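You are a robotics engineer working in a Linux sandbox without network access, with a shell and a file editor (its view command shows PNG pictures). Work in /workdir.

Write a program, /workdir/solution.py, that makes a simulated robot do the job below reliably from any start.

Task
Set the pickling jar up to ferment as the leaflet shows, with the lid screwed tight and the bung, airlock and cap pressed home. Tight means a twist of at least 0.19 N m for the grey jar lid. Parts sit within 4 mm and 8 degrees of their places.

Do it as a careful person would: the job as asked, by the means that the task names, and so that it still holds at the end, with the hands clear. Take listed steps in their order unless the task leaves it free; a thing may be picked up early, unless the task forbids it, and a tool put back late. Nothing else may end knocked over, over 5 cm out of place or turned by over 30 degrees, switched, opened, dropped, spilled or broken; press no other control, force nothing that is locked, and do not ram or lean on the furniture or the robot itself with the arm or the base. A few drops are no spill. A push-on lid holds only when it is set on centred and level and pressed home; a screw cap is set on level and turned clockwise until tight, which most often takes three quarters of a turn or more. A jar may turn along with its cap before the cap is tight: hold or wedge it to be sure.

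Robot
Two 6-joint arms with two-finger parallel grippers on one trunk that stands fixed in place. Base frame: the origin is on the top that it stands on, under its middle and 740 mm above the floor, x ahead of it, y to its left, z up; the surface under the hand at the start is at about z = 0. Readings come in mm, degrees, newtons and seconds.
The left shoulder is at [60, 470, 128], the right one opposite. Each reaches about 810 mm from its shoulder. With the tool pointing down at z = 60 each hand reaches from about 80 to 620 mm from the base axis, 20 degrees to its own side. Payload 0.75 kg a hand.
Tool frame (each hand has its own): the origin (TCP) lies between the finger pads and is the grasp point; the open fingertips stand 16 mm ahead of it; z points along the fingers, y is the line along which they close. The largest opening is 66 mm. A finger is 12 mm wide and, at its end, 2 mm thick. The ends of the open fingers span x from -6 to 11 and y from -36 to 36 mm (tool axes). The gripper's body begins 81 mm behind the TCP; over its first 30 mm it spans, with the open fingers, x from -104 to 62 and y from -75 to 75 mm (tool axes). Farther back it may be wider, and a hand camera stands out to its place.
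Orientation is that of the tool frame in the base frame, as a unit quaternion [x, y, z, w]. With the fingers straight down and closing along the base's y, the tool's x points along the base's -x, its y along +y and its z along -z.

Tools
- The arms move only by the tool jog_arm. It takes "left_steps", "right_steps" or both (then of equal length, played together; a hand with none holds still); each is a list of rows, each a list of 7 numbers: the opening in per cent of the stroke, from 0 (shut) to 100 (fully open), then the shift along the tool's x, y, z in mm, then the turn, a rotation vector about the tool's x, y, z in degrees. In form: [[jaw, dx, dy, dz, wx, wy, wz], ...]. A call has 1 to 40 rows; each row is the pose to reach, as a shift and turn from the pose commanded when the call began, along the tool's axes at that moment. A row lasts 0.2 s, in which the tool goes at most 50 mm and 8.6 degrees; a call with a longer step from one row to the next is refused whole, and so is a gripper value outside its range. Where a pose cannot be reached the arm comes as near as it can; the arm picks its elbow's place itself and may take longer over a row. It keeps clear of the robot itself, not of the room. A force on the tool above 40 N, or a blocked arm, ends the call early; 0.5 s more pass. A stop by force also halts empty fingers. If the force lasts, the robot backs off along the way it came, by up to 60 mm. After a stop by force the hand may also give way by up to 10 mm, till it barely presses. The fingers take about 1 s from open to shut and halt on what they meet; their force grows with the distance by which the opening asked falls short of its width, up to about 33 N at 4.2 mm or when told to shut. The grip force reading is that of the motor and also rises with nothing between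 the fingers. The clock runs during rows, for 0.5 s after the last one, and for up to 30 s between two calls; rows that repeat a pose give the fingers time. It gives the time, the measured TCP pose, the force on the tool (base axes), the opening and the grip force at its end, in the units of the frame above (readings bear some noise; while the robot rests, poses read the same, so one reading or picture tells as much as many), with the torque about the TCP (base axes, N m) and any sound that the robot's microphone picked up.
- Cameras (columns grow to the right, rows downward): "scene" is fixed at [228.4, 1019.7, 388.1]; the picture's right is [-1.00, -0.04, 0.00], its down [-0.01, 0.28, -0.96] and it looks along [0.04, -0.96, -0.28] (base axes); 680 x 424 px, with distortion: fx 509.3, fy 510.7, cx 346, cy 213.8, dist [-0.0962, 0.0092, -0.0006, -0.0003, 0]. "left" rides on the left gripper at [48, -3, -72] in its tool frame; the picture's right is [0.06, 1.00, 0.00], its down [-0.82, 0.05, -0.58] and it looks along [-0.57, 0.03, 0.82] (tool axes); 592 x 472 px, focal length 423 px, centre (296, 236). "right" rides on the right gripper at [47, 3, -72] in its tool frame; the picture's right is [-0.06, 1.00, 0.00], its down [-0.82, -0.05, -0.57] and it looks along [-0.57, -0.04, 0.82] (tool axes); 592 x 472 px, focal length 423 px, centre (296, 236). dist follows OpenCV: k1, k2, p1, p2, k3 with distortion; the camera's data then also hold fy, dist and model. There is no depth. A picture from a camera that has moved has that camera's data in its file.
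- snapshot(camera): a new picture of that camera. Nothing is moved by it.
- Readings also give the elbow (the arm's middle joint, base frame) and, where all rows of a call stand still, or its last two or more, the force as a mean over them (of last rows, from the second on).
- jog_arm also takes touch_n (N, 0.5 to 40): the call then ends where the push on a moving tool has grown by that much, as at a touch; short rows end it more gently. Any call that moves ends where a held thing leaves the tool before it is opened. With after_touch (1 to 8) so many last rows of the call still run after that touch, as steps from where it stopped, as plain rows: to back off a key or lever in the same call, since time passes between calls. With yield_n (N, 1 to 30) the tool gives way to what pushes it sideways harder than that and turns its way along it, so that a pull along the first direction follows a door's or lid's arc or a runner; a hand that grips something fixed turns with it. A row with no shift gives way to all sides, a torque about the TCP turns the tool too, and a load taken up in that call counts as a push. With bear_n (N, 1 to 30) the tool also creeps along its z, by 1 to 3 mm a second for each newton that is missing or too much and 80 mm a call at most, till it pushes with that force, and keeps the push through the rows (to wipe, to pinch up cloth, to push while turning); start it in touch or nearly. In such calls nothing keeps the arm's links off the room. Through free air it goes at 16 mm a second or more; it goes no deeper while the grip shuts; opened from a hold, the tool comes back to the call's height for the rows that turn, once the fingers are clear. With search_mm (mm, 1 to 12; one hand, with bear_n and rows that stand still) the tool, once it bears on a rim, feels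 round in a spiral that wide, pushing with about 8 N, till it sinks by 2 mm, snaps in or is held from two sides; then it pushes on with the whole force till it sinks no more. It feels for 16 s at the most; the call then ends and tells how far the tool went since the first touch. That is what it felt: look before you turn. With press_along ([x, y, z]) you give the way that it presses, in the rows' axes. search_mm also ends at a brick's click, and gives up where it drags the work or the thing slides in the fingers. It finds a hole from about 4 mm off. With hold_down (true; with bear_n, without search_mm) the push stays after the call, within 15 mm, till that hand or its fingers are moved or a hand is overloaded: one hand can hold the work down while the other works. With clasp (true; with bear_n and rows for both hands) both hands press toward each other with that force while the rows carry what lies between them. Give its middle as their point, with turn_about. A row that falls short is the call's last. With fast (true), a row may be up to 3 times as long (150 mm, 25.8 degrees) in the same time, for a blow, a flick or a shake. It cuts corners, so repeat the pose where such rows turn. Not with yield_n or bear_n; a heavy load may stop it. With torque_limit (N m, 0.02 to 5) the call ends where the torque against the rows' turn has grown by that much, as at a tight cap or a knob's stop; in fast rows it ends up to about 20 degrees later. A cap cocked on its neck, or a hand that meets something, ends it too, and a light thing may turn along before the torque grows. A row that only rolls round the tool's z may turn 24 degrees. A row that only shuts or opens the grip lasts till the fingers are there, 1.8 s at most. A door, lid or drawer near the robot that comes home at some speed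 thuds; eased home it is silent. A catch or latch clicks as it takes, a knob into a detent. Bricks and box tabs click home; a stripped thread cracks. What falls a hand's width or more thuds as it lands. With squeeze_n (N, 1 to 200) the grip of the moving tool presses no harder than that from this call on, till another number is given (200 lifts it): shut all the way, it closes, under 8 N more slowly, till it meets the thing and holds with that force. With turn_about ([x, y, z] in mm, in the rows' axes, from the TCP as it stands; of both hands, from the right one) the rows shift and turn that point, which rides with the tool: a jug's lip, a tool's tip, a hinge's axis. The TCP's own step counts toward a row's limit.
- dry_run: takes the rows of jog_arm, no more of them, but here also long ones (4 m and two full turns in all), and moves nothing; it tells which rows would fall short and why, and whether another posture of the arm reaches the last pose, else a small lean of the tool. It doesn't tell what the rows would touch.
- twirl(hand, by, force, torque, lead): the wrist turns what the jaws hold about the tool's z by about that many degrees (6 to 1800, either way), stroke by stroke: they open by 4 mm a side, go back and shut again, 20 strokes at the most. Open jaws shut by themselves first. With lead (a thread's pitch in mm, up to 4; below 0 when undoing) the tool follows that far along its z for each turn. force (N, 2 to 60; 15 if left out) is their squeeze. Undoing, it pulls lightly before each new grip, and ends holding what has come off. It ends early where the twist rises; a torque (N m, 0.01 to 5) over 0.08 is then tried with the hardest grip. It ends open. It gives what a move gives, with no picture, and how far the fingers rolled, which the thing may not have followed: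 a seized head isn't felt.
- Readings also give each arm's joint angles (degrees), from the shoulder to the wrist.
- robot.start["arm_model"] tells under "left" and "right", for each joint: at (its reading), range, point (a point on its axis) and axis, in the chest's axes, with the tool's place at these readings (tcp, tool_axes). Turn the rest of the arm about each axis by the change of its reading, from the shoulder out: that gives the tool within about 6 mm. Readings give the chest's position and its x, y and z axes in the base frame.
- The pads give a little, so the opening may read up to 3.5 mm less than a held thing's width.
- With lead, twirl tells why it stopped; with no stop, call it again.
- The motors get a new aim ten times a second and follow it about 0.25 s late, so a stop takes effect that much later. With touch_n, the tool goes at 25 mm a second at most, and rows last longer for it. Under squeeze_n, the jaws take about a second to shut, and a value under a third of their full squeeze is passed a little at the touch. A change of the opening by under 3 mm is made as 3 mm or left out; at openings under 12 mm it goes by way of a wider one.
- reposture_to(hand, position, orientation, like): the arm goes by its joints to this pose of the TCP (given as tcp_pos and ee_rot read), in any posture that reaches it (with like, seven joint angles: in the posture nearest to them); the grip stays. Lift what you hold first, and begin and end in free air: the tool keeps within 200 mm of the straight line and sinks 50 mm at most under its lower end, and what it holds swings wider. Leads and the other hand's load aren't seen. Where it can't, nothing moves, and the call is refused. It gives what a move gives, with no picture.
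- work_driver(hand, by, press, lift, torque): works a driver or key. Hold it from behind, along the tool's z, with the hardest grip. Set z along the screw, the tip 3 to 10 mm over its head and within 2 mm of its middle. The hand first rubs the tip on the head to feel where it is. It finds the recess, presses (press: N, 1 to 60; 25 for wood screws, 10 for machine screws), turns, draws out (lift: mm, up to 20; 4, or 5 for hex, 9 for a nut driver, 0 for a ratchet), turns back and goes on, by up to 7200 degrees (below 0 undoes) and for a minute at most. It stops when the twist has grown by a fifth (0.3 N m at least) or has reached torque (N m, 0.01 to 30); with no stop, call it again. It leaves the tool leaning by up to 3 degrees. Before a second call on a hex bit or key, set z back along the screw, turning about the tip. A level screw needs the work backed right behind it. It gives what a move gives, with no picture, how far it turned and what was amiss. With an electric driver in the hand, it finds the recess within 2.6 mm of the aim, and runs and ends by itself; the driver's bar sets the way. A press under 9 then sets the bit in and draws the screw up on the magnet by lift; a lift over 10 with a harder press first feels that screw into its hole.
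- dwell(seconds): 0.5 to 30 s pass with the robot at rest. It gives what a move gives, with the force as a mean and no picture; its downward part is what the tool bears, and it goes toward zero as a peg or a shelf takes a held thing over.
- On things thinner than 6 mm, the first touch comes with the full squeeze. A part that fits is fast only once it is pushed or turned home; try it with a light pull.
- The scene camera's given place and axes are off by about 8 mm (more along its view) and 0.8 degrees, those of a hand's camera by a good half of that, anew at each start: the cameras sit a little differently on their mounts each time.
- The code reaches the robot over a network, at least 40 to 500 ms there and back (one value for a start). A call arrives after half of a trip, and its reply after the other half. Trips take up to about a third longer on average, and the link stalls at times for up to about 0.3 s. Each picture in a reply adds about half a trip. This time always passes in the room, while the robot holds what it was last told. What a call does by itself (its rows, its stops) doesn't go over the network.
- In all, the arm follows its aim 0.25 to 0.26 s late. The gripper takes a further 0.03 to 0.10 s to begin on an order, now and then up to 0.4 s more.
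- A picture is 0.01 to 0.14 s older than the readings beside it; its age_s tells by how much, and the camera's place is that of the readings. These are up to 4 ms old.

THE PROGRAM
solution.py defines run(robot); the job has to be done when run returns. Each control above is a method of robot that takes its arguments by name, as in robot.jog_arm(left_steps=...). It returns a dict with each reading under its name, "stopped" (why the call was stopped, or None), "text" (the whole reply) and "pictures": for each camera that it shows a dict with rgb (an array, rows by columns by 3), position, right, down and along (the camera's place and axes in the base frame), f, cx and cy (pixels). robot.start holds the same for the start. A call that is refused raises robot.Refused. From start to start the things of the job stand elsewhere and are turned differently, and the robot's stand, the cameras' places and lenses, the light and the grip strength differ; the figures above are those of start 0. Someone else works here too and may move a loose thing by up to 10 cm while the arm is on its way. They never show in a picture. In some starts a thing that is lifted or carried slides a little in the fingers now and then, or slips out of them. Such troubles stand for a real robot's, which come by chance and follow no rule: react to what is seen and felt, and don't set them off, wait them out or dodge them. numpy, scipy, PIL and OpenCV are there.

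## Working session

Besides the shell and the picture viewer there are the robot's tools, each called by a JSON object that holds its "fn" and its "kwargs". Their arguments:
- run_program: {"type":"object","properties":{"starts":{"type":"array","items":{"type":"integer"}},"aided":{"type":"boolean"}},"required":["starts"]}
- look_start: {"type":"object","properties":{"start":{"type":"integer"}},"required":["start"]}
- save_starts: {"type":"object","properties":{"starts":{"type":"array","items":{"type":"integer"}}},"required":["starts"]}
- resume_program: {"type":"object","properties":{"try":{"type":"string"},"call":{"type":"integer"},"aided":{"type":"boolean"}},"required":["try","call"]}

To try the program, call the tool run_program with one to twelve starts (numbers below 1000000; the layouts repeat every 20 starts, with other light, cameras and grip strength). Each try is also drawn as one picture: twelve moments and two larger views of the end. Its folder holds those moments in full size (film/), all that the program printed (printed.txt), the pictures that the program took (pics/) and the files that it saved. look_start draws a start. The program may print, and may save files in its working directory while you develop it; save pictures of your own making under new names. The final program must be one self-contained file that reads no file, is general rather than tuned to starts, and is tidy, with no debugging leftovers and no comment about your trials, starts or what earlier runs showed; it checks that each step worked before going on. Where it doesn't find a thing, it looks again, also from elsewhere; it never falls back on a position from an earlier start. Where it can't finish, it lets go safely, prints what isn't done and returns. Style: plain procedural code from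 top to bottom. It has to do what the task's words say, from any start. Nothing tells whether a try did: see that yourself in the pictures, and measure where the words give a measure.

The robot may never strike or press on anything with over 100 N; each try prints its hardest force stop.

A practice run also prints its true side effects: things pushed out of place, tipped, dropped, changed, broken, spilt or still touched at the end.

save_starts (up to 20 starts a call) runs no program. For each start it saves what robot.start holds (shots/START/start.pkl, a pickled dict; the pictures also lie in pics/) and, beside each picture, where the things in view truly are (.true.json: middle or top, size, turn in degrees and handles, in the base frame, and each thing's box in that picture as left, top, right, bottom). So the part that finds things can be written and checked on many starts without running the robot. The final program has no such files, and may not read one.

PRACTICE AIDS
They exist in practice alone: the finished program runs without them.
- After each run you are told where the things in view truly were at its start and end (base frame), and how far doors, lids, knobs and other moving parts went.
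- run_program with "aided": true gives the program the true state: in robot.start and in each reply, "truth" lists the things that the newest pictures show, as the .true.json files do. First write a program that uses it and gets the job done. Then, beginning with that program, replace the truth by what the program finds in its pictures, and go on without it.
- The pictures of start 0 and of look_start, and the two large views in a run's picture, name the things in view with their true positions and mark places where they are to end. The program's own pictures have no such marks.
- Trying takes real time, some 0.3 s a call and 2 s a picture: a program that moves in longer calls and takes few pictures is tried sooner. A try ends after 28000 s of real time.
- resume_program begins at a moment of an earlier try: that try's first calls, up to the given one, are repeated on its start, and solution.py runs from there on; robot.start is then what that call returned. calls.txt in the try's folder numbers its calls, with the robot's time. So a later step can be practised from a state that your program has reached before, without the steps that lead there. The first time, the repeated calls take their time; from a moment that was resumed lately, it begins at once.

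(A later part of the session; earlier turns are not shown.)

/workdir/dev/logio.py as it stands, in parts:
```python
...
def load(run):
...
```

```bash
cd /workdir; ls runs/009_start30; grep -v '>>' runs/009_start30/notes.txt | cut -c1-260 | awk '!/turn [0-9]+ slack/ || NR%4==0' | head -150
```

```text
calls.txt
dev.pkl
film
film.png
notes.txt
pics
printed.txt
solution.py
[21 24] plan plate {'hand': 'right', 'tilt': np.float64(0.0), 'pick': np.float64(-60.0), 'put': np.float64(-45.0), 'cost': np.float64(0.1233417109543885), 'spot': None}
[25 46]    look r plate:0.89/0.9[-0.7 -2.1 -0. ]
[27 48]    look r plate:0.96/0.8[-0.1 -1.2 -0.3]
[31 52] gripped plate 11.5 [-1.2 -0.6 13.4] [ 0.  0. -1.]
[34 57]    look r  HELD 0.99 mine [  1.3  -0.9 170.2] true [  0.  -1. 171.] tilt 0
[34 57] in hand 0.99 [-1.2  0.1 13.2] [ 0.  0. -1.]
[35 59]    before trim base [-0.5 -2.3  9. ] tilt [-0.1 -0.7] F [1.2, 1.3, 2.4] Mz 0.0 open 11.5
[40 62]    look r  HELD 1.00 mine [ -0.5   0.  148. ] true [ -2.   0. 149.] tilt 0
[40 62]    after trim base [-0.5 -0.1  4. ] tilt [0.1 0.4] F [0.3, 0.6, -1.7] Mz -0.01 open 11.5
[41 64]    down 4 base [-0.2  1.3 -1.2] tilt [-0.1 -0.4] F [1.0, -0.4, 3.1] Mz 0.04 open 11.5
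[42 66]    down 38 base [  1.3  -0.6 -38.7] tilt [-0.2 -0.1] F [-1.0, 0.6, 2.3] Mz 0.01 open 11.5
[43 68]    bear 4 None base [  0.2  -0.8 -39.1] tilt [0.1 0.3] F [0.83, -4.17, 0.36] Mz -0.02 open 11.5
[44 69]    relaxed base [  0.   -0.8 -39.1] tilt [0.1 0.4] F [0.83, 0.35, 3.06] Mz 0.02 open 11.5
[47 72]    look r plate:0.96/0.8[ 0.   0.4 -1.3]
[47 72] placed plate mine [  0.1  -0.3 105.1] true [([-1.0, 0.0, 106.0], 0, 129.0)] jar [102.0, -219.0, 63.0] -12.0
[47 72] plan first weight {'hand': 'left', 'tilt': np.float64(0.0), 'pick': np.float64(-105.0), 'put': np.float64(-135.0), 'cost': np.float64(5.4717311459758005), 'spot': array([180. ,   0. ,   7.5])}
[50 82]    look l first :0.94/1.0[-0.7  0.6  0.2] second:0.98/0.8[-1.1  0.7  0.8]
[52 84]    look l first :0.94/1.0[-0.2  0.8  0.2] second:0.98/0.4[ 0.5 -0.1 -1.2]
[54 87] gripped first weight 45.8 [-0.5 -0.  10.9] [ 0. -0. -1.]
[57 91]    look l 
[60 96] plan first weight {'hand': 'right', 'tilt': np.float64(0.0), 'pick': np.float64(105.0), 'put': np.float64(105.0), 'cost': np.float64(2.4724431188733353), 'spot': None}
[63 105]    look r first :0.97/1.0[0.3 0.6 0.3]
[65 107]    look r first :0.98/1.0[-0.1 -0.3  0.5]
[69 112] gripped first weight 45.8 [-0.4  1.6 11.7] [ 0. -0. -1.]
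[72 117]    look r plate:1.00/0.3[-0.8  0.6 -1.1] HELD 0.97 mine [  2.   -1.5 156.2] true [  2.  -2. 156.] tilt 0
[72 117] in hand 0.97 [-0.3 -0.5 11.1] [ 0.  0. -1.]
[73 118]    before trim base [-0.6 -2.5  8. ] tilt [-0.1 -1. ] F [0.5, 0.5, 2.8] Mz -0.02 open 45.8
[78 121]    look r plate:1.00/0.3[ 0.2  0.2 -0.6] HELD 0.95 mine [  0.8  -1.8 133.8] true [  0.  -2. 134.] tilt 1
[78 121]    after trim base [ 0.9 -1.6  3.2] tilt [-0.6  0.5] F [-0.9, -3.7, -3.2] Mz 0.03 open 45.8
[79 123]    down 4 base [-0.3  0.3 -5.4] tilt [0.  0.1] F [0.6, 0.5, 2.7] Mz 0.01 open 45.8
[80 125]    down 19 base [  0.1   1.6 -19.2] tilt [ 0.1 -0. ] F [-0.4, 0.9, 3.4] Mz 0.01 open 45.8
[81 126]    relaxed base [  0.    1.3 -19.5] tilt [ 0.1 -0. ] F [0.16, 0.06, 1.55] Mz 0.0 open 45.8
[84 129]    look r plate:0.90/0.8[ 0.3  1.1 -0.1] first :0.76/0.9[-0.1 -0.5  0.4]
[84 129] placed first weight mine [-0.2  0.5 98.7] true [([-1.0, 0.0, 100.0], 0, -3.0)] jar [102.0, -219.0, 63.0] -12.0
[84 129] plan second weight {'hand': 'left', 'tilt': np.float64(0.0), 'pick': np.float64(-105.0), 'put': np.float64(-135.0), 'cost': np.float64(5.07770070713519), 'spot': array([260. ,   0. ,   7.5])}
[87 137]    look l second:0.94/1.0[0.7 0.4 1.4]
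[89 138]    look l second:0.93/1.0[0.1 0.6 0.9]
[95 145] gripped second weight 45.6 [-0.6  0.6 10.4] [ 0. -0. -1.]
[98 149]    look l  HELD 0.80 mine [160.3 224.3  34.3] true [ -1.   0. 100.] tilt 0
[101 154] plan second weight {'hand': 'right', 'tilt': np.float64(0.0), 'pick': np.float64(120.0), 'put': np.float64(135.0), 'cost': np.float64(2.0586197477380037), 'spot': None}
[104 162]    look r second:0.97/1.0[ 0.5 -0.7  0.9]
[106 164]    look r second:0.95/1.0[ 0.3 -0.4  0.8]
[112 171] gripped second weight 46.1 [ 0.6  0.7 11.8] [-0.  0. -1.]
[115 176]    look r plate:1.00/0.3[-0.5  1.  -0.4] first :0.77/0.5[-0.5 -0.1 -0.2] HELD 0.95 mine [  0.2   0.9 158.7] true [  0.   1. 159.] tilt 0
[115 176] in hand 0.95 [ 0.9  0.4 10.7] [ 0. -0. -1.]
[116 177]    before trim base [ 0.6 -0.5  7.7] tilt [ 0.1 -0.8] F [0.9, 0.5, 2.6] Mz -0.01 open 46.1
[121 181]    look r plate:1.00/0.3[ 0.2  0.9 -0.2] first :0.95/0.5[0.6 0.  1.2] HELD 0.77 mine [ -1.1  -0.3 135.8] true [ -2.   0. 136.] tilt 0
[121 181]    after trim base [-0.5 -0.7  5.2] tilt [-2.9  2.5] F [-0.9, -4.0, -2.6] Mz 0.01 open 46.1
[122 183]    down 4 base [ 1.  -0.2 -5.1] tilt [-0.   0.5] F [0.0, 5.1, 1.2] Mz -0.01 open 46.1
[123 184]    down 17.200000000000003 base [  0.2  -0.3 -14.3] tilt [ 0.2 -0.4] F [0.4, 1.3, 3.4] Mz -0.01 open 46.1
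[124 185]    relaxed base [  0.4  -0.8 -14.8] tilt [ 0.2 -0.3] F [0.01, 2.85, 6.23] Mz 0.01 open 46.1
[127 188]    look r plate:0.85/0.7[ 0.1  0.4 -0.5] first :0.82/0.2[ 0.5 -0.3  0.3] second:0.72/1.0[-0.9  1.2 -1.6]
[127 188] placed second weight mine [ -0.7   0.5 112.3] true [([-1.0, 0.0, 100.0], 0, -3.0), ([-1.0, 0.0, 115.0], 0, 42.0)] jar [102.0, -219.0, 63.0] -12.0
[127 188] plan lid {'hand': 'right', 'tilt': np.float64(0.0), 'pick': np.float64(90.0), 'put': np.float64(135.0), 'cost': np.float64(0.5176707946050452), 'spot': None}
[129 193]    look r lid:0.81/0.8[-0.2  0.1 -0.4]
[131 194]    look r lid:0.87/0.8[-0.4 -0.4  0.9]
[137 201] gripped lid 42.9 [-0.6  0.3 18.1] [ 0.  0. -1.]
[140 206]    look r  HELD 0.91 mine [  0.7  -0.6 179.3] true [  0.  -1. 180.] tilt 0
[140 206] in hand 0.91 [-0.5  0.1 17.1] [ 0.  0. -1.]
[141 208]    before trim base [ 0.5 -1.8  7. ] tilt [-0.1 -0.6] F [-0.2, 1.1, 1.5] Mz 0.03 open 42.9
[145 210]    look r  HELD 0.90 mine [ -0.1  -0.3 155.5] true [ -1.   0. 156.] tilt 0
[145 210]    after trim base [-0.2 -0.3  4.5] tilt [ 0.2 -0.1] F [-1.5, -4.6, -3.8] Mz -0.02 open 42.9
[146 212]    down 4 base [ 0.1  1.2 -2.7] tilt [-0.  -0.6] F [-0.1, -0.3, 3.1] Mz -0.01 open 42.9
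[147 214]    down 16 base [ 0.3  0.6 -9.7] tilt [ 0.  -0.5] F [-0.9, -5.7, 26.1] Mz -0.03 open 42.9
[148 215]    bear 4 None base [  0.4   1.  -11.3] tilt [-0.3 -0.8] F [0.16, -3.59, 30.2] Mz -0.09 open 42.9
[149 215]    look r  HELD 0.91 mine [  0.7   0.1 140.5] true [  0.   0. 141.] tilt 0
[151 218]    turn 29 slack 0.66 base [  0.9   0.6 -11.8] tilt [-0.2 -0.2] F [-0.2, -2.7, 29.7] Mz 0.08 open 42.9
[155 223]    turn 89 slack 0.99 base [  1.2   0.7 -13.2] tilt [-0.3 -0.5] F [-0.2, -0.7, 29.8] Mz 0.14 open 42.9
[159 228]    turn 149 slack 1.05 base [  1.3   0.5 -13.8] tilt [-0.5 -0.6] F [0.4, 0.6, 26.6] Mz 0.11 open 42.9
[163 233]    turn 209 slack 0.81 base [  1.5   0.2 -14.5] tilt [-0.8 -0.4] F [-0.7, 0.4, 23.8] Mz 0.06 open 42.9
[164 233]    look r  HELD 0.91 mine [  1.1   0.  138.4] true [  0.   0. 139.] tilt 0
[173 250]    turn 44 slack 0.55 base [ -0.8  -0.1 -16. ] tilt [-0.  -0.2] F [0.9, 2.2, 14.7] Mz 0.11 open 43.0
[177 255]    turn 104 slack 0.81 base [  0.1   1.  -16.7] tilt [-0.5 -0.3] F [1.0, 8.9, 9.1] Mz 0.1 open 43.0
[181 260]    turn 164 slack 0.71 base [  2.9   0.5 -17.4] tilt [-1.1  0.5] F [4.6, 3.9, 7.4] Mz 0.06 open 43.0
[185 264]    turn 225 slack 0.40 base [  3.7  -1.4 -18.3] tilt [-1.   1.2] F [5.0, 2.7, 15.8] Mz 0.08 open 43.0
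[189 269]    turn 284 slack 0.71 base [  2.6  -3.  -19.2] tilt [-0.3  1.6] F [3.2, 0.0, 13.7] Mz 0.05 open 43.0
[191 270]    look r  HELD 0.85 mine [  1.9  -1.1 135. ] true [  0.   0. 136.] tilt 0
[199 287]    turn 29 slack 0.63 base [  4.5  -0.3 -13.2] tilt [-1.7  0.2] F [4.1, -4.2, 11.0] Mz 0.04 open 42.1
[203 292]    turn 89 slack 0.42 base [  3.6  -3.4 -13.9] tilt [-1.2  1.5] F [1.8, -2.1, 11.1] Mz 0.07 open 41.9
[207 297]    turn 149 slack 0.41 base [  0.5  -4.2 -14.6] tilt [0.1 1.8] F [3.6, -0.8, 12.0] Mz 0.08 open 41.9
[211 302]    turn 209 slack 0.72 base [ -1.6  -2.1 -15.1] tilt [1. 1.] F [2.8, 1.4, 10.6] Mz 0.07 open 41.9
[215 306]    turn 269 slack 0.84 base [ -0.8   0.9 -15.8] tilt [ 0.5 -0.2] F [2.2, 6.6, 9.2] Mz 0.05 open 41.9
[218 309]    look r  HELD 0.84 mine [  1.7  -1.8 135.4] true [  0.   0. 136.] tilt 0
[225 325]    relaxed base [  2.3  -1.2 -12.5] tilt [-1.1 -0.2] F [0.63, -3.29, 2.46] Mz -0.01 open 42.9
[228 328]    look r lid:0.80/0.8[-0.2 -0.6  2.2]
[228 328] placed lid mine [  1.5  -2.  136.6] true [([0.0, 0.0, 139.0], 0, -37.0)] jar [103.0, -221.0, 63.0] -14.0
[228 328] plan collar {'hand': 'right', 'tilt': np.float64(0.0), 'pick': np.float64(105.0), 'put': np.float64(135.0), 'cost': np.float64(0.43233622273583994), 'spot': None}
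[230 333]    look r collar:0.83/1.0[-0.6  0.3 -1. ]
[232 335]    look r collar:0.82/1.0[-0.3 -0.1  0.1] float:0.96/1.0[-0.1  1.6 -0.9]
[234 338] gripped collar 56.3 [-0.4  0.1 11.8] [-0.  0. -1.]
[237 343]    look r lid:0.88/0.7[0.  0.2 1.4] HELD 0.71 mine [  2.5  -2.4 198.8] true [  0.   0. 198.] tilt 1
[237 343] in hand 0.71 [ 0.  -0.   9.7] [ 0.  0. -1.]
[238 344]    before trim base [-0.4 -1.1  5.9] tilt [-0.  -0.3] F [0.4, 1.2, 3.7] Mz 0.04 open 56.3
[242 347]    look r plate:0.62/0.1[ 0.9 -0.4  0.7] lid:0.86/0.6[ 0.1 -0.1  0.6] HELD 0.75 mine [  1.7  -2.  174.4] true [ -1.   0. 174.] tilt 0
[242 347]    after trim base [-0.1 -0.3  3.7] tilt [ 0.2 -0. ] F [-0.4, 0.5, -4.6] Mz -0.04 open 56.3
[243 348]    down 4 base [-0.3  0.1 -3.8] tilt [-0.1  0. ] F [1.2, 0.6, 2.3] Mz 0.0 open 56.3
[244 351]    down 30.4 base [ -0.    0.  -28.1] tilt [-0.2 -0.3] F [-0.6, -0.8, 9.9] Mz 0.04 open 56.3
[245 352]    bear 4 None base [  0.    0.2 -28.3] tilt [ 0.  -0.4] F [-1.65, -2.31, 25.55] Mz -0.01 open 56.3
[246 354]    relaxed base [  0.    0.1 -28.2] tilt [ 0.  -0.4] F [0.33, 2.75, 10.63] Mz 0.03 open 56.3
[249 357]    look r lid:0.82/0.8[ 0.3 -0.1  0.8] collar:0.75/0.6[-0.2  0.   1.1]
[249 357] placed collar mine [  1.5  -1.6 141.2] true [([-1.0, 1.0, 142.0], 0, -86.0)] jar [103.0, -221.0, 63.0] -14.0
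[249 357] plan bung {'hand': 'right', 'tilt': np.float64(0.0), 'pick': np.float64(75.0), 'put': np.float64(120.0), 'cost': np.float64(3.047304950904628), 'spot': None}
[251 360]    look r bung:0.94/1.0[-0.3 -0.3  0.6]
[253 362]    look r bung:0.91/1.0[ 0.2 -0.4  0.9]
[257 366] gripped bung 19.0 [ 0.2  0.3 18.3] [-0. -0. -1.]
[260 372]    look r lid:0.81/0.4[-0.1  0.1  0. ] collar:0.84/0.5[-0.   0.2  1.5] HELD 0.49 mine [  1.1  -2.2 196. ] true [  0.  -1. 200.] tilt 0
[260 372] in hand 0.49 [-1.3 -0.2 20.6] [-0. -0. -1.]
[261 373]    before trim base [-0.7 -0.3  5.1] tilt [0.1 0.2] F [1.5, 6.0, 2.6] Mz 0.02 open 25.6
[266 376]    look r lid:0.77/0.3[0.  0.2 0.3] collar:0.84/0.5[0.1 0.1 0.9] HELD 0.94 mine [  3.2  -3.4 182.2] true [  1.  -1. 183.] tilt 3
[266 376]    after trim base [ 1.2 -1.2  7.4] tilt [ 1.1 -3. ] F [0.8, 3.4, 1.1] Mz -0.01 open 27.0
[267 378]    down 4 base [-0.2 -0.4 -3.8] tilt [-0.1  0. ] F [-0.1, -2.6, -1.1] Mz 0.02 open 27.0
[268 380]    down 12.4 base [  0.2   0.3 -10.5] tilt [-0.1 -0.2] F [-0.7, -0.9, 9.0] Mz 0.0 open 27.0
[269 381]    bear 5 None base [  0.2   0.3 -10.8] tilt [ 0.  -0.3] F [0.31, 1.13, 20.72] Mz 0.01 open 27.0
[270 381]    look r lid:0.84/0.3[ 0.1 -0.2 -0.3] collar:0.87/0.5[ 0.1 -0.3  0.2] HELD 0.83 mine [  2.   -1.4 164.4] true [  0.   0. 165.] tilt 1
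[271 383]    bear 10 None base [  0.4   0.  -11.9] tilt [-1.2  0. ] F [1.19, 2.3, 32.05] Mz -0.01 open 26.9
[272 383]    look r lid:0.84/0.3[-0.1  0.3 -0.9] collar:0.87/0.5[ 0.   0.2 -0.6] HELD 0.98 mine [  1.8  -1.5 162.9] true [  0.   0. 164.] tilt 0
[273 385]    bear 15 None base [  0.1   0.  -11.9] tilt [0.1 0.1] F [-1.98, -6.59, 22.07] Mz -0.08 open 26.9
[274 385]    look r lid:0.81/0.3[ 0.   0.2 -0.6] collar:0.83/0.5[-0.2  0.3 -1.6] HELD 0.98 mine [  1.9  -1.5 163. ] true [  0.   0. 164.] tilt 0
[275 387]    bear 20 None base [ -0.    0.1 -11.8] tilt [-0.1 -1. ] F [1.5, 12.23, 26.65] Mz -0.03 open 26.9
[276 387]    look r lid:0.86/0.3[-0.1  0.1 -0.5] collar:0.84/0.5[ 0.  -0.1  0.2] HELD 0.97 mine [  1.7  -1.7 163.1] true [  0.   0. 164.] tilt 0
[277 389]    bear 25 None base [  0.    0.1 -11.8] tilt [-0.  -0.4] F [-0.16, 1.12, 27.43] Mz 0.0 open 26.9
[278 389]    look r lid:0.83/0.3[-0.   0.2 -0.5] collar:0.84/0.5[ 0.   0.1 -0.2] HELD 0.98 mine [  1.8  -1.6 163. ] true [  0.   0. 164.] tilt 0
[279 390]    bear 30 None base [  0.6  -0.6 -13.3] tilt [-0.4  0.5] F [-1.44, -2.98, 36.78] Mz -0.04 open 26.9
[280 390]    look r lid:0.82/0.3[ 0.2 -0.1 -0.4] collar:0.86/0.5[ 0.3 -0.2  0.2] HELD 0.99 mine [  2.   -1.8 163.1] true [  0.   0. 164.] tilt 0
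[281 392]    relaxed base [  0.2  -0.2 -11.2] tilt [-0.1 -0.3] F [-0.71, 0.21, 16.38] Mz 0.01 open 26.9
[284 395]    look r collar:0.62/0.6[ 0.5 -0.  -1.9] bung:0.94/1.0[-0.3 -0.1  2.1]
[284 395] placed bung mine [  1.6  -1.8 163.6] true [([0.0, 0.0, 164.0], 0, 56.0)] jar [103.0, -221.0, 63.0] -14.0
[284 395] plan airlock {'hand': 'right', 'tilt': np.float64(55.0), 'pick': np.float64(0.0), 'put': np.float64(75.0), 'cost': np.float64(1.0866260417539204), 'spot': None}
[286 400]    look r airloc:0.89/0.7[-0.4  0.3  0.4] cap:1.00/0.8[-1.3 -0.3  1. ]
[288 401]    look r airloc:0.94/0.6[0.4 0.5 0.5]
[294 407] gripped airlock 34.7 [13.5 -0.3 12.1] [-0.8  0.  -0.6]
[297 414]    look r  HELD 0.90 mine [  3.3  -3.7 238.6] true [  1.  -3. 240.] tilt 1
[297 414] in hand 0.9 [13.4 -0.3 12. ] [-0.8  0.  -0.6]
[298 416]    before trim base [-1.2 -2.1  6.8] tilt [ 0.1 -0.3] F [0.5, 2.9, 3.8] Mz -0.01 open 34.7
[303 419]    look r  HELD 0.89 mine [  1.   -2.4 216.5] true [ -1.  -1. 218.] tilt 2
[303 419]    after trim base [-0.8 -1.   3.9] tilt [0.4 0.5] F [-0.6, -5.2, -3.3] Mz -0.05 open 34.7
[304 420]    down 4 base [-0.1 -1.4 -2.7] tilt [-0.  -0.3] F [1.2, 4.1, 3.1] Mz -0.08 open 34.7
[305 422]    down 18 base [ -0.4  -0.3 -17. ] tilt [ 0.4 -0.5] F [-0.8, -4.2, 4.1] Mz -0.05 open 34.7
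[306 424]    bear 5 None base [ -1.2  -1.2 -17.7] tilt [ 0.1 -0. ] F [3.03, 3.58, 5.3] Mz 0.1 open 34.7
[307 424]    look r  HELD 0.95 mine [  0.5  -2.7 194.8] true [ -1.  -2. 197.] tilt 3
[308 425]    bear 10 None base [ -1.6  -1.9 -18.3] tilt [ 0.8 -0.1] F [1.12, 3.78, 16.0] Mz 0.02 open 34.7
[309 425]    look r  HELD 0.90 mine [  0.7  -3.3 194.4] true [ -1.  -2. 196.] tilt 5
[310 427]    bear 15 None base [ -1.7  -1.2 -21.4] tilt [ 0.4 -2.2] F [2.51, 5.69, 33.45] Mz 0.01 open 34.9
[311 427]    look r  HELD 0.55 mine [ -0.6  -5.3 192. ] true [ -1.  -2. 196.] tilt 5
[312 429]    bear 20 None base [ -4.4  -6.8 -24.3] tilt [2.  1.9] F [6.69, 3.98, 26.42] Mz 0.04 open 35.0
[313 429]    look r lid:0.74/0.1[-0.4  0.7 -0.1] HELD 0.52 mine [ -0.   -1.9 185. ] true [ -1.  -3. 196.] tilt 5
[314 431]    bear 25 None base [ -3.6  -1.5 -35.2] tilt [ 1.3 -4.2] F [5.23, 6.79, 30.7] Mz -0.03 open 35.4
[315 431]    look r lid:0.56/0.2[-0.3  0.1 -0.1] collar:0.49/0.2[0.  0.5 3. ] HELD 0.46 mine [  0.3  -1.1 175.8] true [  0.  -3. 196.] tilt 2
[316 432]    bear 30 stopped in row 3 (right hand): the force on the tool passed its limit at 42 N (the readings are from after the stop); the commanded pose is now the measured one base [ -3.   -6.7 -36. ] tilt [ 3.  10.2] F [-0.1, 1.6, 0.2] Mz -0.06 open 35.
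[317 432]    look r lid:0.85/0.2[-0.6 -1.2  1.3] collar:0.83/0.1[-0.2 -0.2  1. ] HELD 0.52 mine [  0.9  -2.3 176.3] true [ -1.  -2. 196.] tilt 2
```

View /workdir/runs/009_start30/film.png

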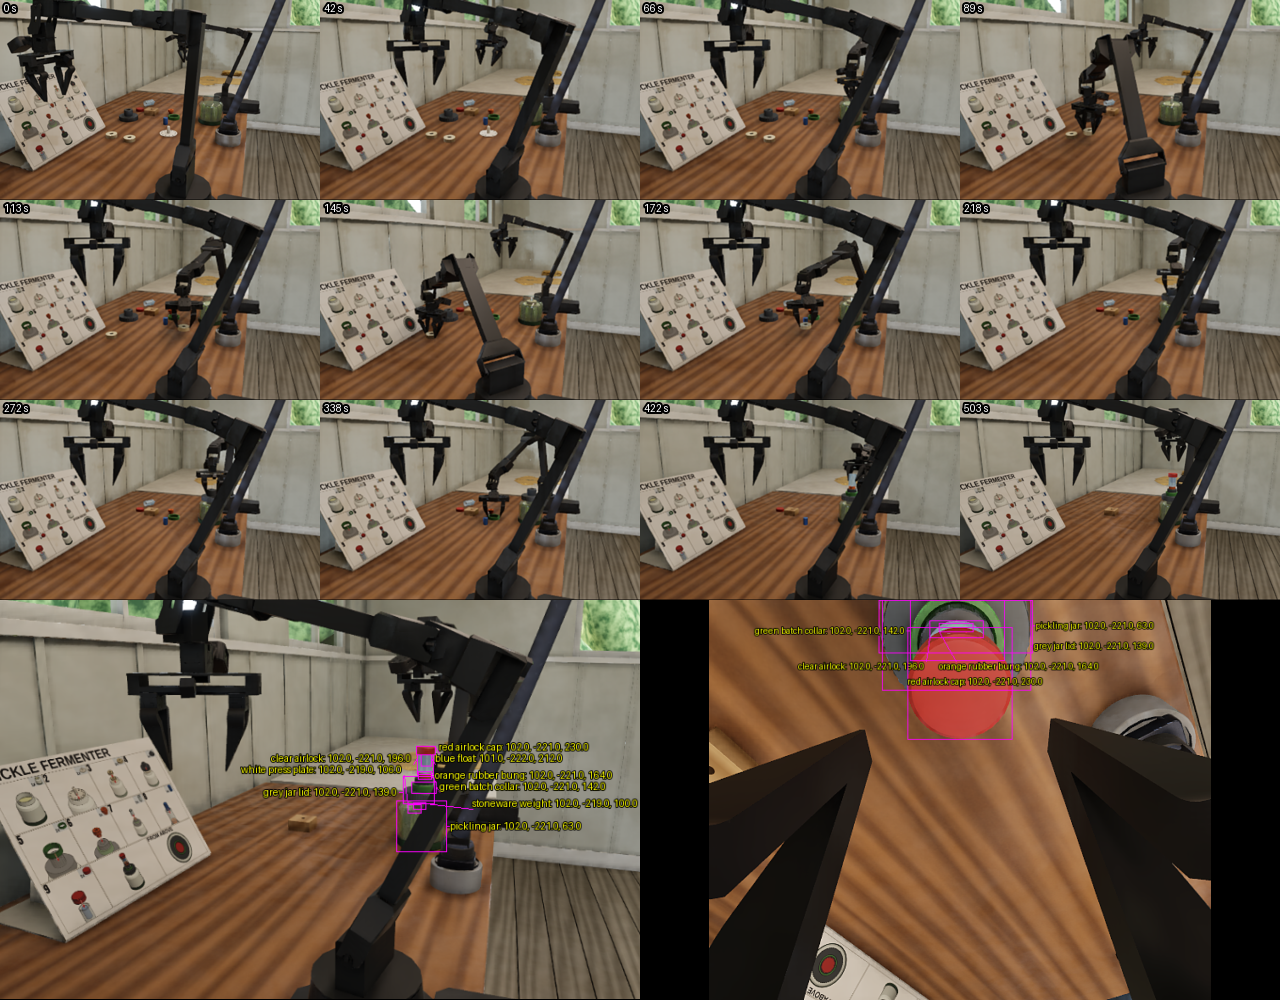

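```bash
cd /workdir; grep -v '>>' runs/009_start30/notes.txt | cut -c1-230 | tail -n +189 | grep -v '^\[2[0-9][0-9] \|^\[30\|^\[31[0-7]' ; for s in 23 30 31 38; do echo == $s; grep '>>' runs/009_start$s/notes.txt | cut -d'>' -f3- | sed 's/[0-9.-]\+/#/g' | sort | uniq -c | sort -rn | head -12; done; cat runs/009_start30/printed.txt | tail -5
```

```text
[318 434]    relaxed base [ -2.3  -7.3 -35.7] tilt [ 2.2 11. ] F [-0.19, 1.74, 0.36] Mz -0.04 open 35.2
[321 437]    look r 
[321 437] placed airlock mine [  0.7  -1.9 194.6] true [([0.0, 0.0, 196.0], 0, -107.0)] jar [102.0, -221.0, 63.0] -13.0
[321 437] plan float {'hand': 'right', 'tilt': np.float64(0.0), 'pick': np.float64(30.0), 'put': np.float64(60.0), 'cost': np.float64(0.02957979331886599), 'spot': None}
[323 440]    look r float:0.99/1.0[-0.4  0.1  0.6]
[325 442]    look r float:0.99/1.0[-0.2 -0.3  0.3]
[331 448] gripped float 20.5 [-2.3 -0.9 22.9] [ 0.  0. -1.]
[334 454]    look r airloc:0.99/0.8[ 0.2  0.7 -1.1] HELD 0.98 mine [  4.3  -2.9 275.1] true [  4.  -2. 276.] tilt 1
[334 454] in hand 0.98 [-2.4 -0.1 22.4] [ 0.  0. -1.]
[335 456]    before trim base [ 0.4 -0.4  5.9] tilt [-0.1 -0.3] F [0.7, 3.1, 4.2] Mz 0.0 open 20.5
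[337 456]    look r airloc:0.98/0.7[-0.2 -0.  -0.5] HELD 0.93 mine [  2.1   0.4 250.1] true [  0.   0. 255.] tilt 1
[337 456]    after trim base [0.8 0.6 2.7] tilt [1.8 2.6] F [1.1, 3.1, 3.4] Mz 0.01 open 20.5
[338 458]    down 4 base [-0.4 -1.1 -4.9] tilt [0.4 0.2] F [0.0, 5.6, 3.4] Mz 0.04 open 20.5
[339 460]    down 25 base [ -0.1  -0.3 -25.2] tilt [0.4 0.1] F [0.3, 4.2, 2.3] Mz 0.02 open 20.5
[340 461]    relaxed base [ -0.2  -0.1 -25.3] tilt [0.8 0.1] F [-0.61, -0.17, 1.27] Mz -0.01 open 20.5
[343 464]    look r airloc:0.99/1.0[ 0.   0.4 -0.7]
[343 464] placed float mine [  0.8  -1.1 201.5] true [([-1.0, -1.0, 213.0], 0, -107.0)] jar [102.0, -221.0, 63.0] -13.0
[343 464] plan cap {'hand': 'right', 'tilt': np.float64(0.0), 'pick': np.float64(0.0), 'put': np.float64(60.0), 'cost': np.float64(1.397997423222822), 'spot': None}
[345 468]    look r cap:0.97/1.0[ 0.7 -0.5  0.3]
[347 470]    look r cap:0.98/1.0[-0.  -0.3  0.4]
[353 476] gripped cap 42.4 [-2.4 -0.9 11.4] [ 0.  0. -1.]
[356 483]    look r airloc:0.98/0.6[-0.2 -0.3 -0.8] HELD 0.93 mine [  1.   -1.9 265.4] true [  0.  -1. 267.] tilt 1
[356 483] in hand 0.93 [-2.2  0.1 11.5] [ 0.  0. -1.]
[357 485]    before trim base [0.  0.3 5.6] tilt [ 0.2 -0.5] F [1.9, 4.1, 3.5] Mz -0.02 open 42.4
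[358 485]    look r airloc:0.98/0.3[ 0.2 -0.1  1.6] HELD 0.96 mine [  0.8  -0.9 243.7] true [  0.   0. 245.] tilt 1
[358 485]    after trim base [-0.   0.3  5.3] tilt [ 0.2 -0.5] F [1.9, 4.1, 3.5] Mz -0.02 open 42.4
[359 486]    down 4 base [-0.5 -0.7 -4. ] tilt [ 0.2 -0.1] F [1.4, 4.7, 3.3] Mz 0.03 open 42.4
[360 488]    down 13 base [ -0.2  -0.1 -10.1] tilt [ 0.1 -0.5] F [0.4, 1.2, 10.8] Mz 0.0 open 42.4
[361 489]    bear 5 None base [ -0.2  -0.1 -10.5] tilt [-0.  -0.7] F [0.61, 2.48, 20.46] Mz 0.02 open 42.4
[362 489]    look r lid:0.88/0.3[-0.4 -0.4  0.5] collar:0.85/0.5[-0.2 -0.3  0.6] airloc:1.00/0.3[ 0.2 -0.5  0.6] HELD 0.95 mine [  0.7  -1.3 227.8] true [  0.   0. 230.] tilt 1
[363 491]    bear 10 None base [  0.   -0.3 -11.4] tilt [-0.2 -0.3] F [0.59, 1.39, 26.01] Mz -0.01 open 42.4
[364 491]    look r lid:0.86/0.4[-0.6 -0.4  0.9] collar:0.88/0.5[-0.4 -0.3  1.5] airloc:1.00/0.3[-0.  -0.4  0.8] HELD 0.93 mine [  0.8  -1.5 227.3] true [  0.   0. 229.] tilt 1
[365 493]    bear 15 None base [ -0.   -0.5 -14. ] tilt [-0.   0.2] F [0.41, -0.66, 30.05] Mz -0.01 open 42.1
[366 493]    look r lid:0.87/0.3[-0.4 -0.1  0.6] collar:0.84/0.5[-0.3 -0.1  0.9] airloc:0.98/0.3[ 0.1 -0.2  0.4] HELD 0.90 mine [  1.1  -1.1 226.9] true [  0.   0. 229.] tilt 0
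[367 495]    bear 20 None base [ -0.    0.7 -12. ] tilt [0.  0.8] F [-0.56, -6.95, 22.77] Mz 0.04 open 42.1
[368 495]    look r lid:0.82/0.3[-0.5  0.   0.8] collar:0.82/0.5[-0.3  0.1  1. ] airloc:1.00/0.3[-0.   0.2  0.2] HELD 1.00 mine [  0.8  -0.5 227.1] true [  0.   1. 229.] tilt 0
[369 497]    bear 25 None base [  0.   -0.1 -11.9] tilt [-0.3 -0.4] F [1.06, 9.9, 30.89] Mz 0.04 open 42.1
[370 497]    look r lid:0.82/0.3[-0.5 -0.2  0.7] collar:0.78/0.5[-0.4 -0.1  1. ] airloc:1.00/0.3[-0.  -0.1 -0.1] HELD 0.98 mine [  0.9  -1.4 227. ] true [  0.   0. 229.] tilt 0
[371 499]    bear 30 None base [ -0.1   0.1 -12. ] tilt [-0.2 -0.3] F [-0.13, -0.13, 26.6] Mz -0.01 open 42.1
[372 499]    look r lid:0.81/0.3[-0.5 -0.1  0.6] collar:0.85/0.5[-0.3  0.   0.9] airloc:1.00/0.3[-0.   0.  -0.1] HELD 0.96 mine [  0.8  -1.2 226.8] true [  0.   0. 229.] tilt 0
[373 500]    relaxed base [  0.1   0.1 -11.7] tilt [-0.3  0. ] F [-0.68, -2.52, 2.21] Mz -0.05 open 42.1
[376 503]    look r cap:0.94/1.0[-0.2  0.3  2.3]
[376 503] placed cap mine [  0.8  -0.6 227.4] true [([0.0, 0.0, 230.0], 0, 177.0)] jar [102.0, -221.0, 63.0] -13.0
== 23
     95  right joints allow a turn about the tool's z of: [#, #]
     60  left joints allow a turn about the tool's z of: [#, #]
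      7  left joints allow a turn about the tool's z of: [#, #] | right joints allow a turn about the tool's z of: [#, #]
== 30
    211  right joints allow a turn about the tool's z of: [#, #]
     41  right joints allow a turn about the tool's z of: [#, #] | stops so far: #, the hardest at # N
     26  left joints allow a turn about the tool's z of: [#, #]
      7  left joints allow a turn about the tool's z of: [#, #] | right joints allow a turn about the tool's z of: [#, #]
      2  right joints allow a turn about the tool's z of: [#, #] | heard: snap
      1  right joints allow a turn about the tool's z of: [#, #] | stops so far: #, the hardest at # N | stopped in row # (right hand): the force on the tool passed its limit at # N (the readings ar
      1  right joints allow a turn about the tool's z of: [#, #] | heard: snap | stops so far: #, the hardest at # N
== 31
    143  right joints allow a turn about the tool's z of: [#, #]
     35  left joints allow a turn about the tool's z of: [#, #]
     22  left joints allow a turn about the tool's z of: [#, #] | stops so far: #, the hardest at # N
      7  left joints allow a turn about the tool's z of: [#, #] | right joints allow a turn about the tool's z of: [#, #]
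      4  right joints allow a turn about the tool's z of: [#, #] | stops so far: #, the hardest at # N
      1  right joints allow a turn about the tool's z of: [#, #] | stops so far: #, the hardest at # N | stopped in row # (right hand): the force on the tool passed its limit at # N (the readings are
      1  right joints allow a turn about the tool's z of: [#, #] | heard: snap
      1  left joints allow a turn about the tool's z of: [#, #] | heard: snap | stops so far: #, the hardest at # N
== 38
    227  right joints allow a turn about the tool's z of: [#, #]
     22  left joints allow a turn about the tool's z of: [#, #]
      7  left joints allow a turn about the tool's z of: [#, #] | right joints allow a turn about the tool's z of: [#, #]
      2  right joints allow a turn about the tool's z of: [#, #] | heard: thud
      1  right joints allow a turn about the tool's z of: [#, #] | stopped in row # (right hand): the held thing left the tool; the commanded pose is now the measured one
      1  right joints allow a turn about the tool's z of: [#, #] | heard: snap
1349s real, cpu 27
```

```bash
cd /workdir; python3 - <<'E'
import pickle
D=pickle.load(open('runs/009_start30/dev.pkl','rb'))
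L=D['log']
print([k for k in L[150]['reply']])
print(L[149]['reply']['truth'])
print(L[150]['reply'].get('truth'))
E
for s in 23 31 38; do echo == $s; grep 'turn [0-9]' runs/009_start$s/notes.txt | awk '{print $4,$6,$(NF-2)}' | tr '\n' ';' | cut -c1-1300; echo; grep 'placed lid' runs/009_start$s/notes.txt; done
```

```text
['stopped', 'clock', 'left_tcp_pos', 'left_ee_rot', 'left_contact_force', 'left_ft_torque', 'left_opening', 'left_gripper_force', 'left_joint angles', 'left_elbow', 'right_tcp_pos', 'right_ee_rot', 'right_contact_force', 'right_ft_torque', 'right_opening', 'right_gripper_force', 'right_joint angles', 'right_elbow', "right joints allow a turn about the tool's z of", 'chest position', 'chest axes', 'truth', 'png']
[{'name': 'pickling jar', 'centre': [102.0, -219.0, 63.0], 'size': [120.0, 120.0, 126.0], 'yaw': -12.0, 'tilt': 0, 'foot_top_z': [0.0, 126.0]}, {'name': 'white press plate', 'centre': [101.0, -218.0, 106.0], 'size': [75.0, 75.0, 36.0], 'yaw': 129.0, 'tilt': 0, 'foot_top_z': [88.0, 124.0]}, {'name': 'stoneware weight', 'centre': [101.0, -219.0, 99.0], 'size': [47.0, 47.0, 15.0], 'yaw': -3.0, 'tilt': 0, 'foot_top_z': [92.0, 107.0]}, {'name': 'stoneware weight', 'centre': [101.0, -218.0, 114.0], 'size': [47.0, 47.0, 15.0], 'yaw': 42.0, 'tilt': 0, 'foot_top_z': [107.0, 122.0]}, {'name': 'green batch collar', 'centre': [284.0, -206.0, 8.0], 'size': [57.0, 58.0, 16.0], 'yaw': -116.0, 'tilt': 0, 'foot_top_z': [0.0, 16.0]}, {'name': 'blue float', 'centre': [298.0, -112.0, 17.0], 'size': [22.0, 22.0, 34.0], 'yaw': -135.0, 'tilt': 0, 'foot_top_z': [0.0, 34.0]}, {'name': 'grey jar lid', 'centre': [102.0, -219.0, 141.0], 'size': [96.0, 96.0, 50.0], 'yaw': 169.0, 'tilt': 0, 'foot_top_z': [116.0, 166.0]}, {'name': 'orange rubber bung', 'centre': [323.0, -279.0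, 12.0], 'size': [30.0, 30.0, 24.0], 'yaw': 3.0, 'tilt': 0, 'foot_top_z': [0.0, 24.0]}, {'name': 'clear airlock', 'centre': [490.0, -395.0, 18.0], 'size': [36.0, 36.0, 74.0], 'yaw': 59.0, 'tilt': 90, 'foot_top_z': [0.0, 36.0]}, {'name': 'red airlock cap', 'centre': [502.0, -272.0, 8.0], 'size': [44.0, 44.0, 16.0], 'yaw': 118.0, 'tilt': 0, 'foot_top_z': [0.0, 17.0]}]
[{'name': 'pickling jar', 'centre': [102.0, -219.0, 63.0], 'size': [120.0, 120.0, 126.0], 'yaw': -12.0, 'tilt': 0, 'foot_top_z': [0.0, 126.0]}, {'name': 'white press plate', 'centre': [101.0, -218.0, 106.0], 'size': [75.0, 75.0, 36.0], 'yaw': 129.0, 'tilt': 0, 'foot_top_z': [88.0, 124.0]}, {'name': 'stoneware weight', 'centre': [101.0, -219.0, 99.0], 'size': [47.0, 47.0, 15.0], 'yaw': -3.0, 'tilt': 0, 'foot_top_z': [92.0, 107.0]}, {'name': 'stoneware weight', 'centre': [101.0, -218.0, 114.0], 'size': [47.0, 47.0, 15.0], 'yaw': 42.0, 'tilt': 0, 'foot_top_z': [107.0, 122.0]}, {'name': 'green batch collar', 'centre': [284.0, -206.0, 8.0], 'size': [57.0, 58.0, 16.0], 'yaw': -116.0, 'tilt': 0, 'foot_top_z': [0.0, 16.0]}, {'name': 'blue float', 'centre': [298.0, -112.0, 17.0], 'size': [22.0, 22.0, 34.0], 'yaw': -135.0, 'tilt': 0, 'foot_top_z': [0.0, 34.0]}, {'name': 'grey jar lid', 'centre': [102.0, -219.0, 141.0], 'size': [96.0, 96.0, 50.0], 'yaw': 155.0, 'tilt': 0, 'foot_top_z': [116.0, 166.0]}, {'name': 'orange rubber bung', 'centre': [323.0, -279.0, 12.0], 'size': [30.0, 30.0, 24.0], 'yaw': 3.0, 'tilt': 0, 'foot_top_z': [0.0, 24.0]}, {'name': 'clear airlock', 'centre': [490.0, -395.0, 18.0], 'size': [36.0, 36.0, 74.0], 'yaw': 59.0, 'tilt': 90, 'foot_top_z': [0.0, 36.0]}, {'name': 'red airlock cap', 'centre': [502.0, -272.0, 8.0], 'size': [44.0, 44.0, 16.0], 'yaw': 118.0, 'tilt': 0, 'foot_top_z': [0.0, 17.0]}]
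== 23
15 0.51 0.02;30 0.37 0.05;45 0.31 0.06;60 0.28 0.05;75 0.49 0.02;90 0.30 0.1;105 0.50 0.07;120 0.50 0.05;135 0.48 0.03;149 0.69 0.04;165 0.48 0.03;180 0.49 0.06;195 0.49 0.06;210 0.38 0.05;225 0.27 0.09;15 0.13 0.02;30 0.08 0.09;45 0.34 0.06;60 0.37 0.09;75 0.30 0.08;90 0.39 0.03;105 0.37 0.04;120 0.44 0.06;135 0.53 0.08;149 0.75 0.08;165 0.53 0.07;180 0.30 0.05;195 0.42 0.02;210 0.46 0.05;225 0.55 0.01;240 0.36 0.03;255 0.07 0.04;270 0.38 0.04;284 0.59 0.04;299 0.91 0.14;14 0.43 0.05;29 0.33 0.08;44 0.24 0.08;59 0.54 0.06;74 0.44 0.05;89 0.44 0.08;104 0.31 0.02;119 0.39 0.05;134 0.28 0.07;149 0.50 0.07;164 0.68 0.02;179 0.41 0.05;194 0.37 0.08;209 0.65 0.05;224 0.34 0.03;239 0.25 0.08;254 0.35 0.06;269 0.56 0.07;284 0.97 0.17;298 1.99 0.41;

[198 289] placed lid mine [  1.6  -1.7 136.8] true [([0.0, 0.0, 138.0], 0, 79.0)] jar [140.0, -3.0, 63.0] -82.0
== 31
15 0.60 0.07;30 0.41 0.07;45 0.37 0.04;60 0.58 0.06;75 0.39 0.08;90 0.51 0.06;105 0.53 0.07;120 0.64 0.05;135 0.54 0.04;150 0.54 0.03;165 0.63 0.08;180 0.60 0.04;195 0.48 0.1;210 0.42 0.05;14 0.48 0.09;29 0.34 0.09;44 0.37 0.06;59 0.56 0.05;74 0.58 0.03;89 0.34 0.07;104 0.30 0.03;119 0.65 0.05;134 0.62 0.09;150 0.18 0.03;164 0.65 0.06;179 1.00 0.05;194 0.82 0.06;209 0.65 0.07;224 0.29 0.06;239 0.64 0.05;254 0.59 0.1;269 0.54 0.06;284 0.61 0.05;299 0.69 0.05;15 -0.01 0.07;30 0.39 0.09;44 0.65 0.1;59 0.46 0.06;74 0.57 0.07;89 0.65 0.07;104 0.46 0.06;119 0.94 0.05;134 0.54 0.09;149 0.45 0.08;165 0.20 0.06;179 0.49 0.09;194 0.59 0.09;209 0.48 0.04;225 0.38 0.06;240 0.23 0.05;254 0.63 0.06;269 0.83 0.03;284 1.18 0.16;298 1.88 0.35;

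[188 288] placed lid mine [ -0.   -1.6 136.2] true [([0.0, 0.0, 137.0], 0, 115.0)] jar [156.0, -80.0, 63.0] 75.0
== 38
14 0.47 0.08;29 0.46 0.07;44 0.54 0.11;59 0.71 0.08;74 0.60 0.07;89 0.55 0.09;104 0.44 0.09;119 0.65 0.08;134 0.56 0.08;149 0.77 0.08;14 0.78 0.06;29 0.58 0.02;45 0.33 0.08;60 0.40 0.07;75 0.49 0.08;90 0.40 0.06;105 0.35 0.11;119 0.68 0.1;135 0.49 0.12;149 0.58 0.08;165 0.51 0.07;180 0.52 0.07;195 0.45 0.03;209 0.61 0.09;225 0.33 0.05;240 0.22 0.08;255 0.43 0.06;269 0.59 0.1;284 0.66 0.09;299 0.78 0.07;14 0.47 0.07;29 0.41 0.02;44 0.61 0.09;59 0.54 0.07;74 0.55 0.08;89 0.55 0.08;104 0.44 0.1;119 0.28 0.06;134 0.64 0.09;149 0.84 0.03;164 0.88 0.07;179 1.10 0.01;194 1.03 0.04;209 0.81 0.08;224 0.76 0.05;239 0.70 0.03;254 0.70 0.03;269 0.69 0.03;284 0.49 0.09;299 0.58 0.1;

[193 356] placed lid mine [  1.2   0.7 135. ] true [([0.0, 0.0, 139.0], 0, 123.0)] jar [137.0, -86.0, 63.0] -155.0
```

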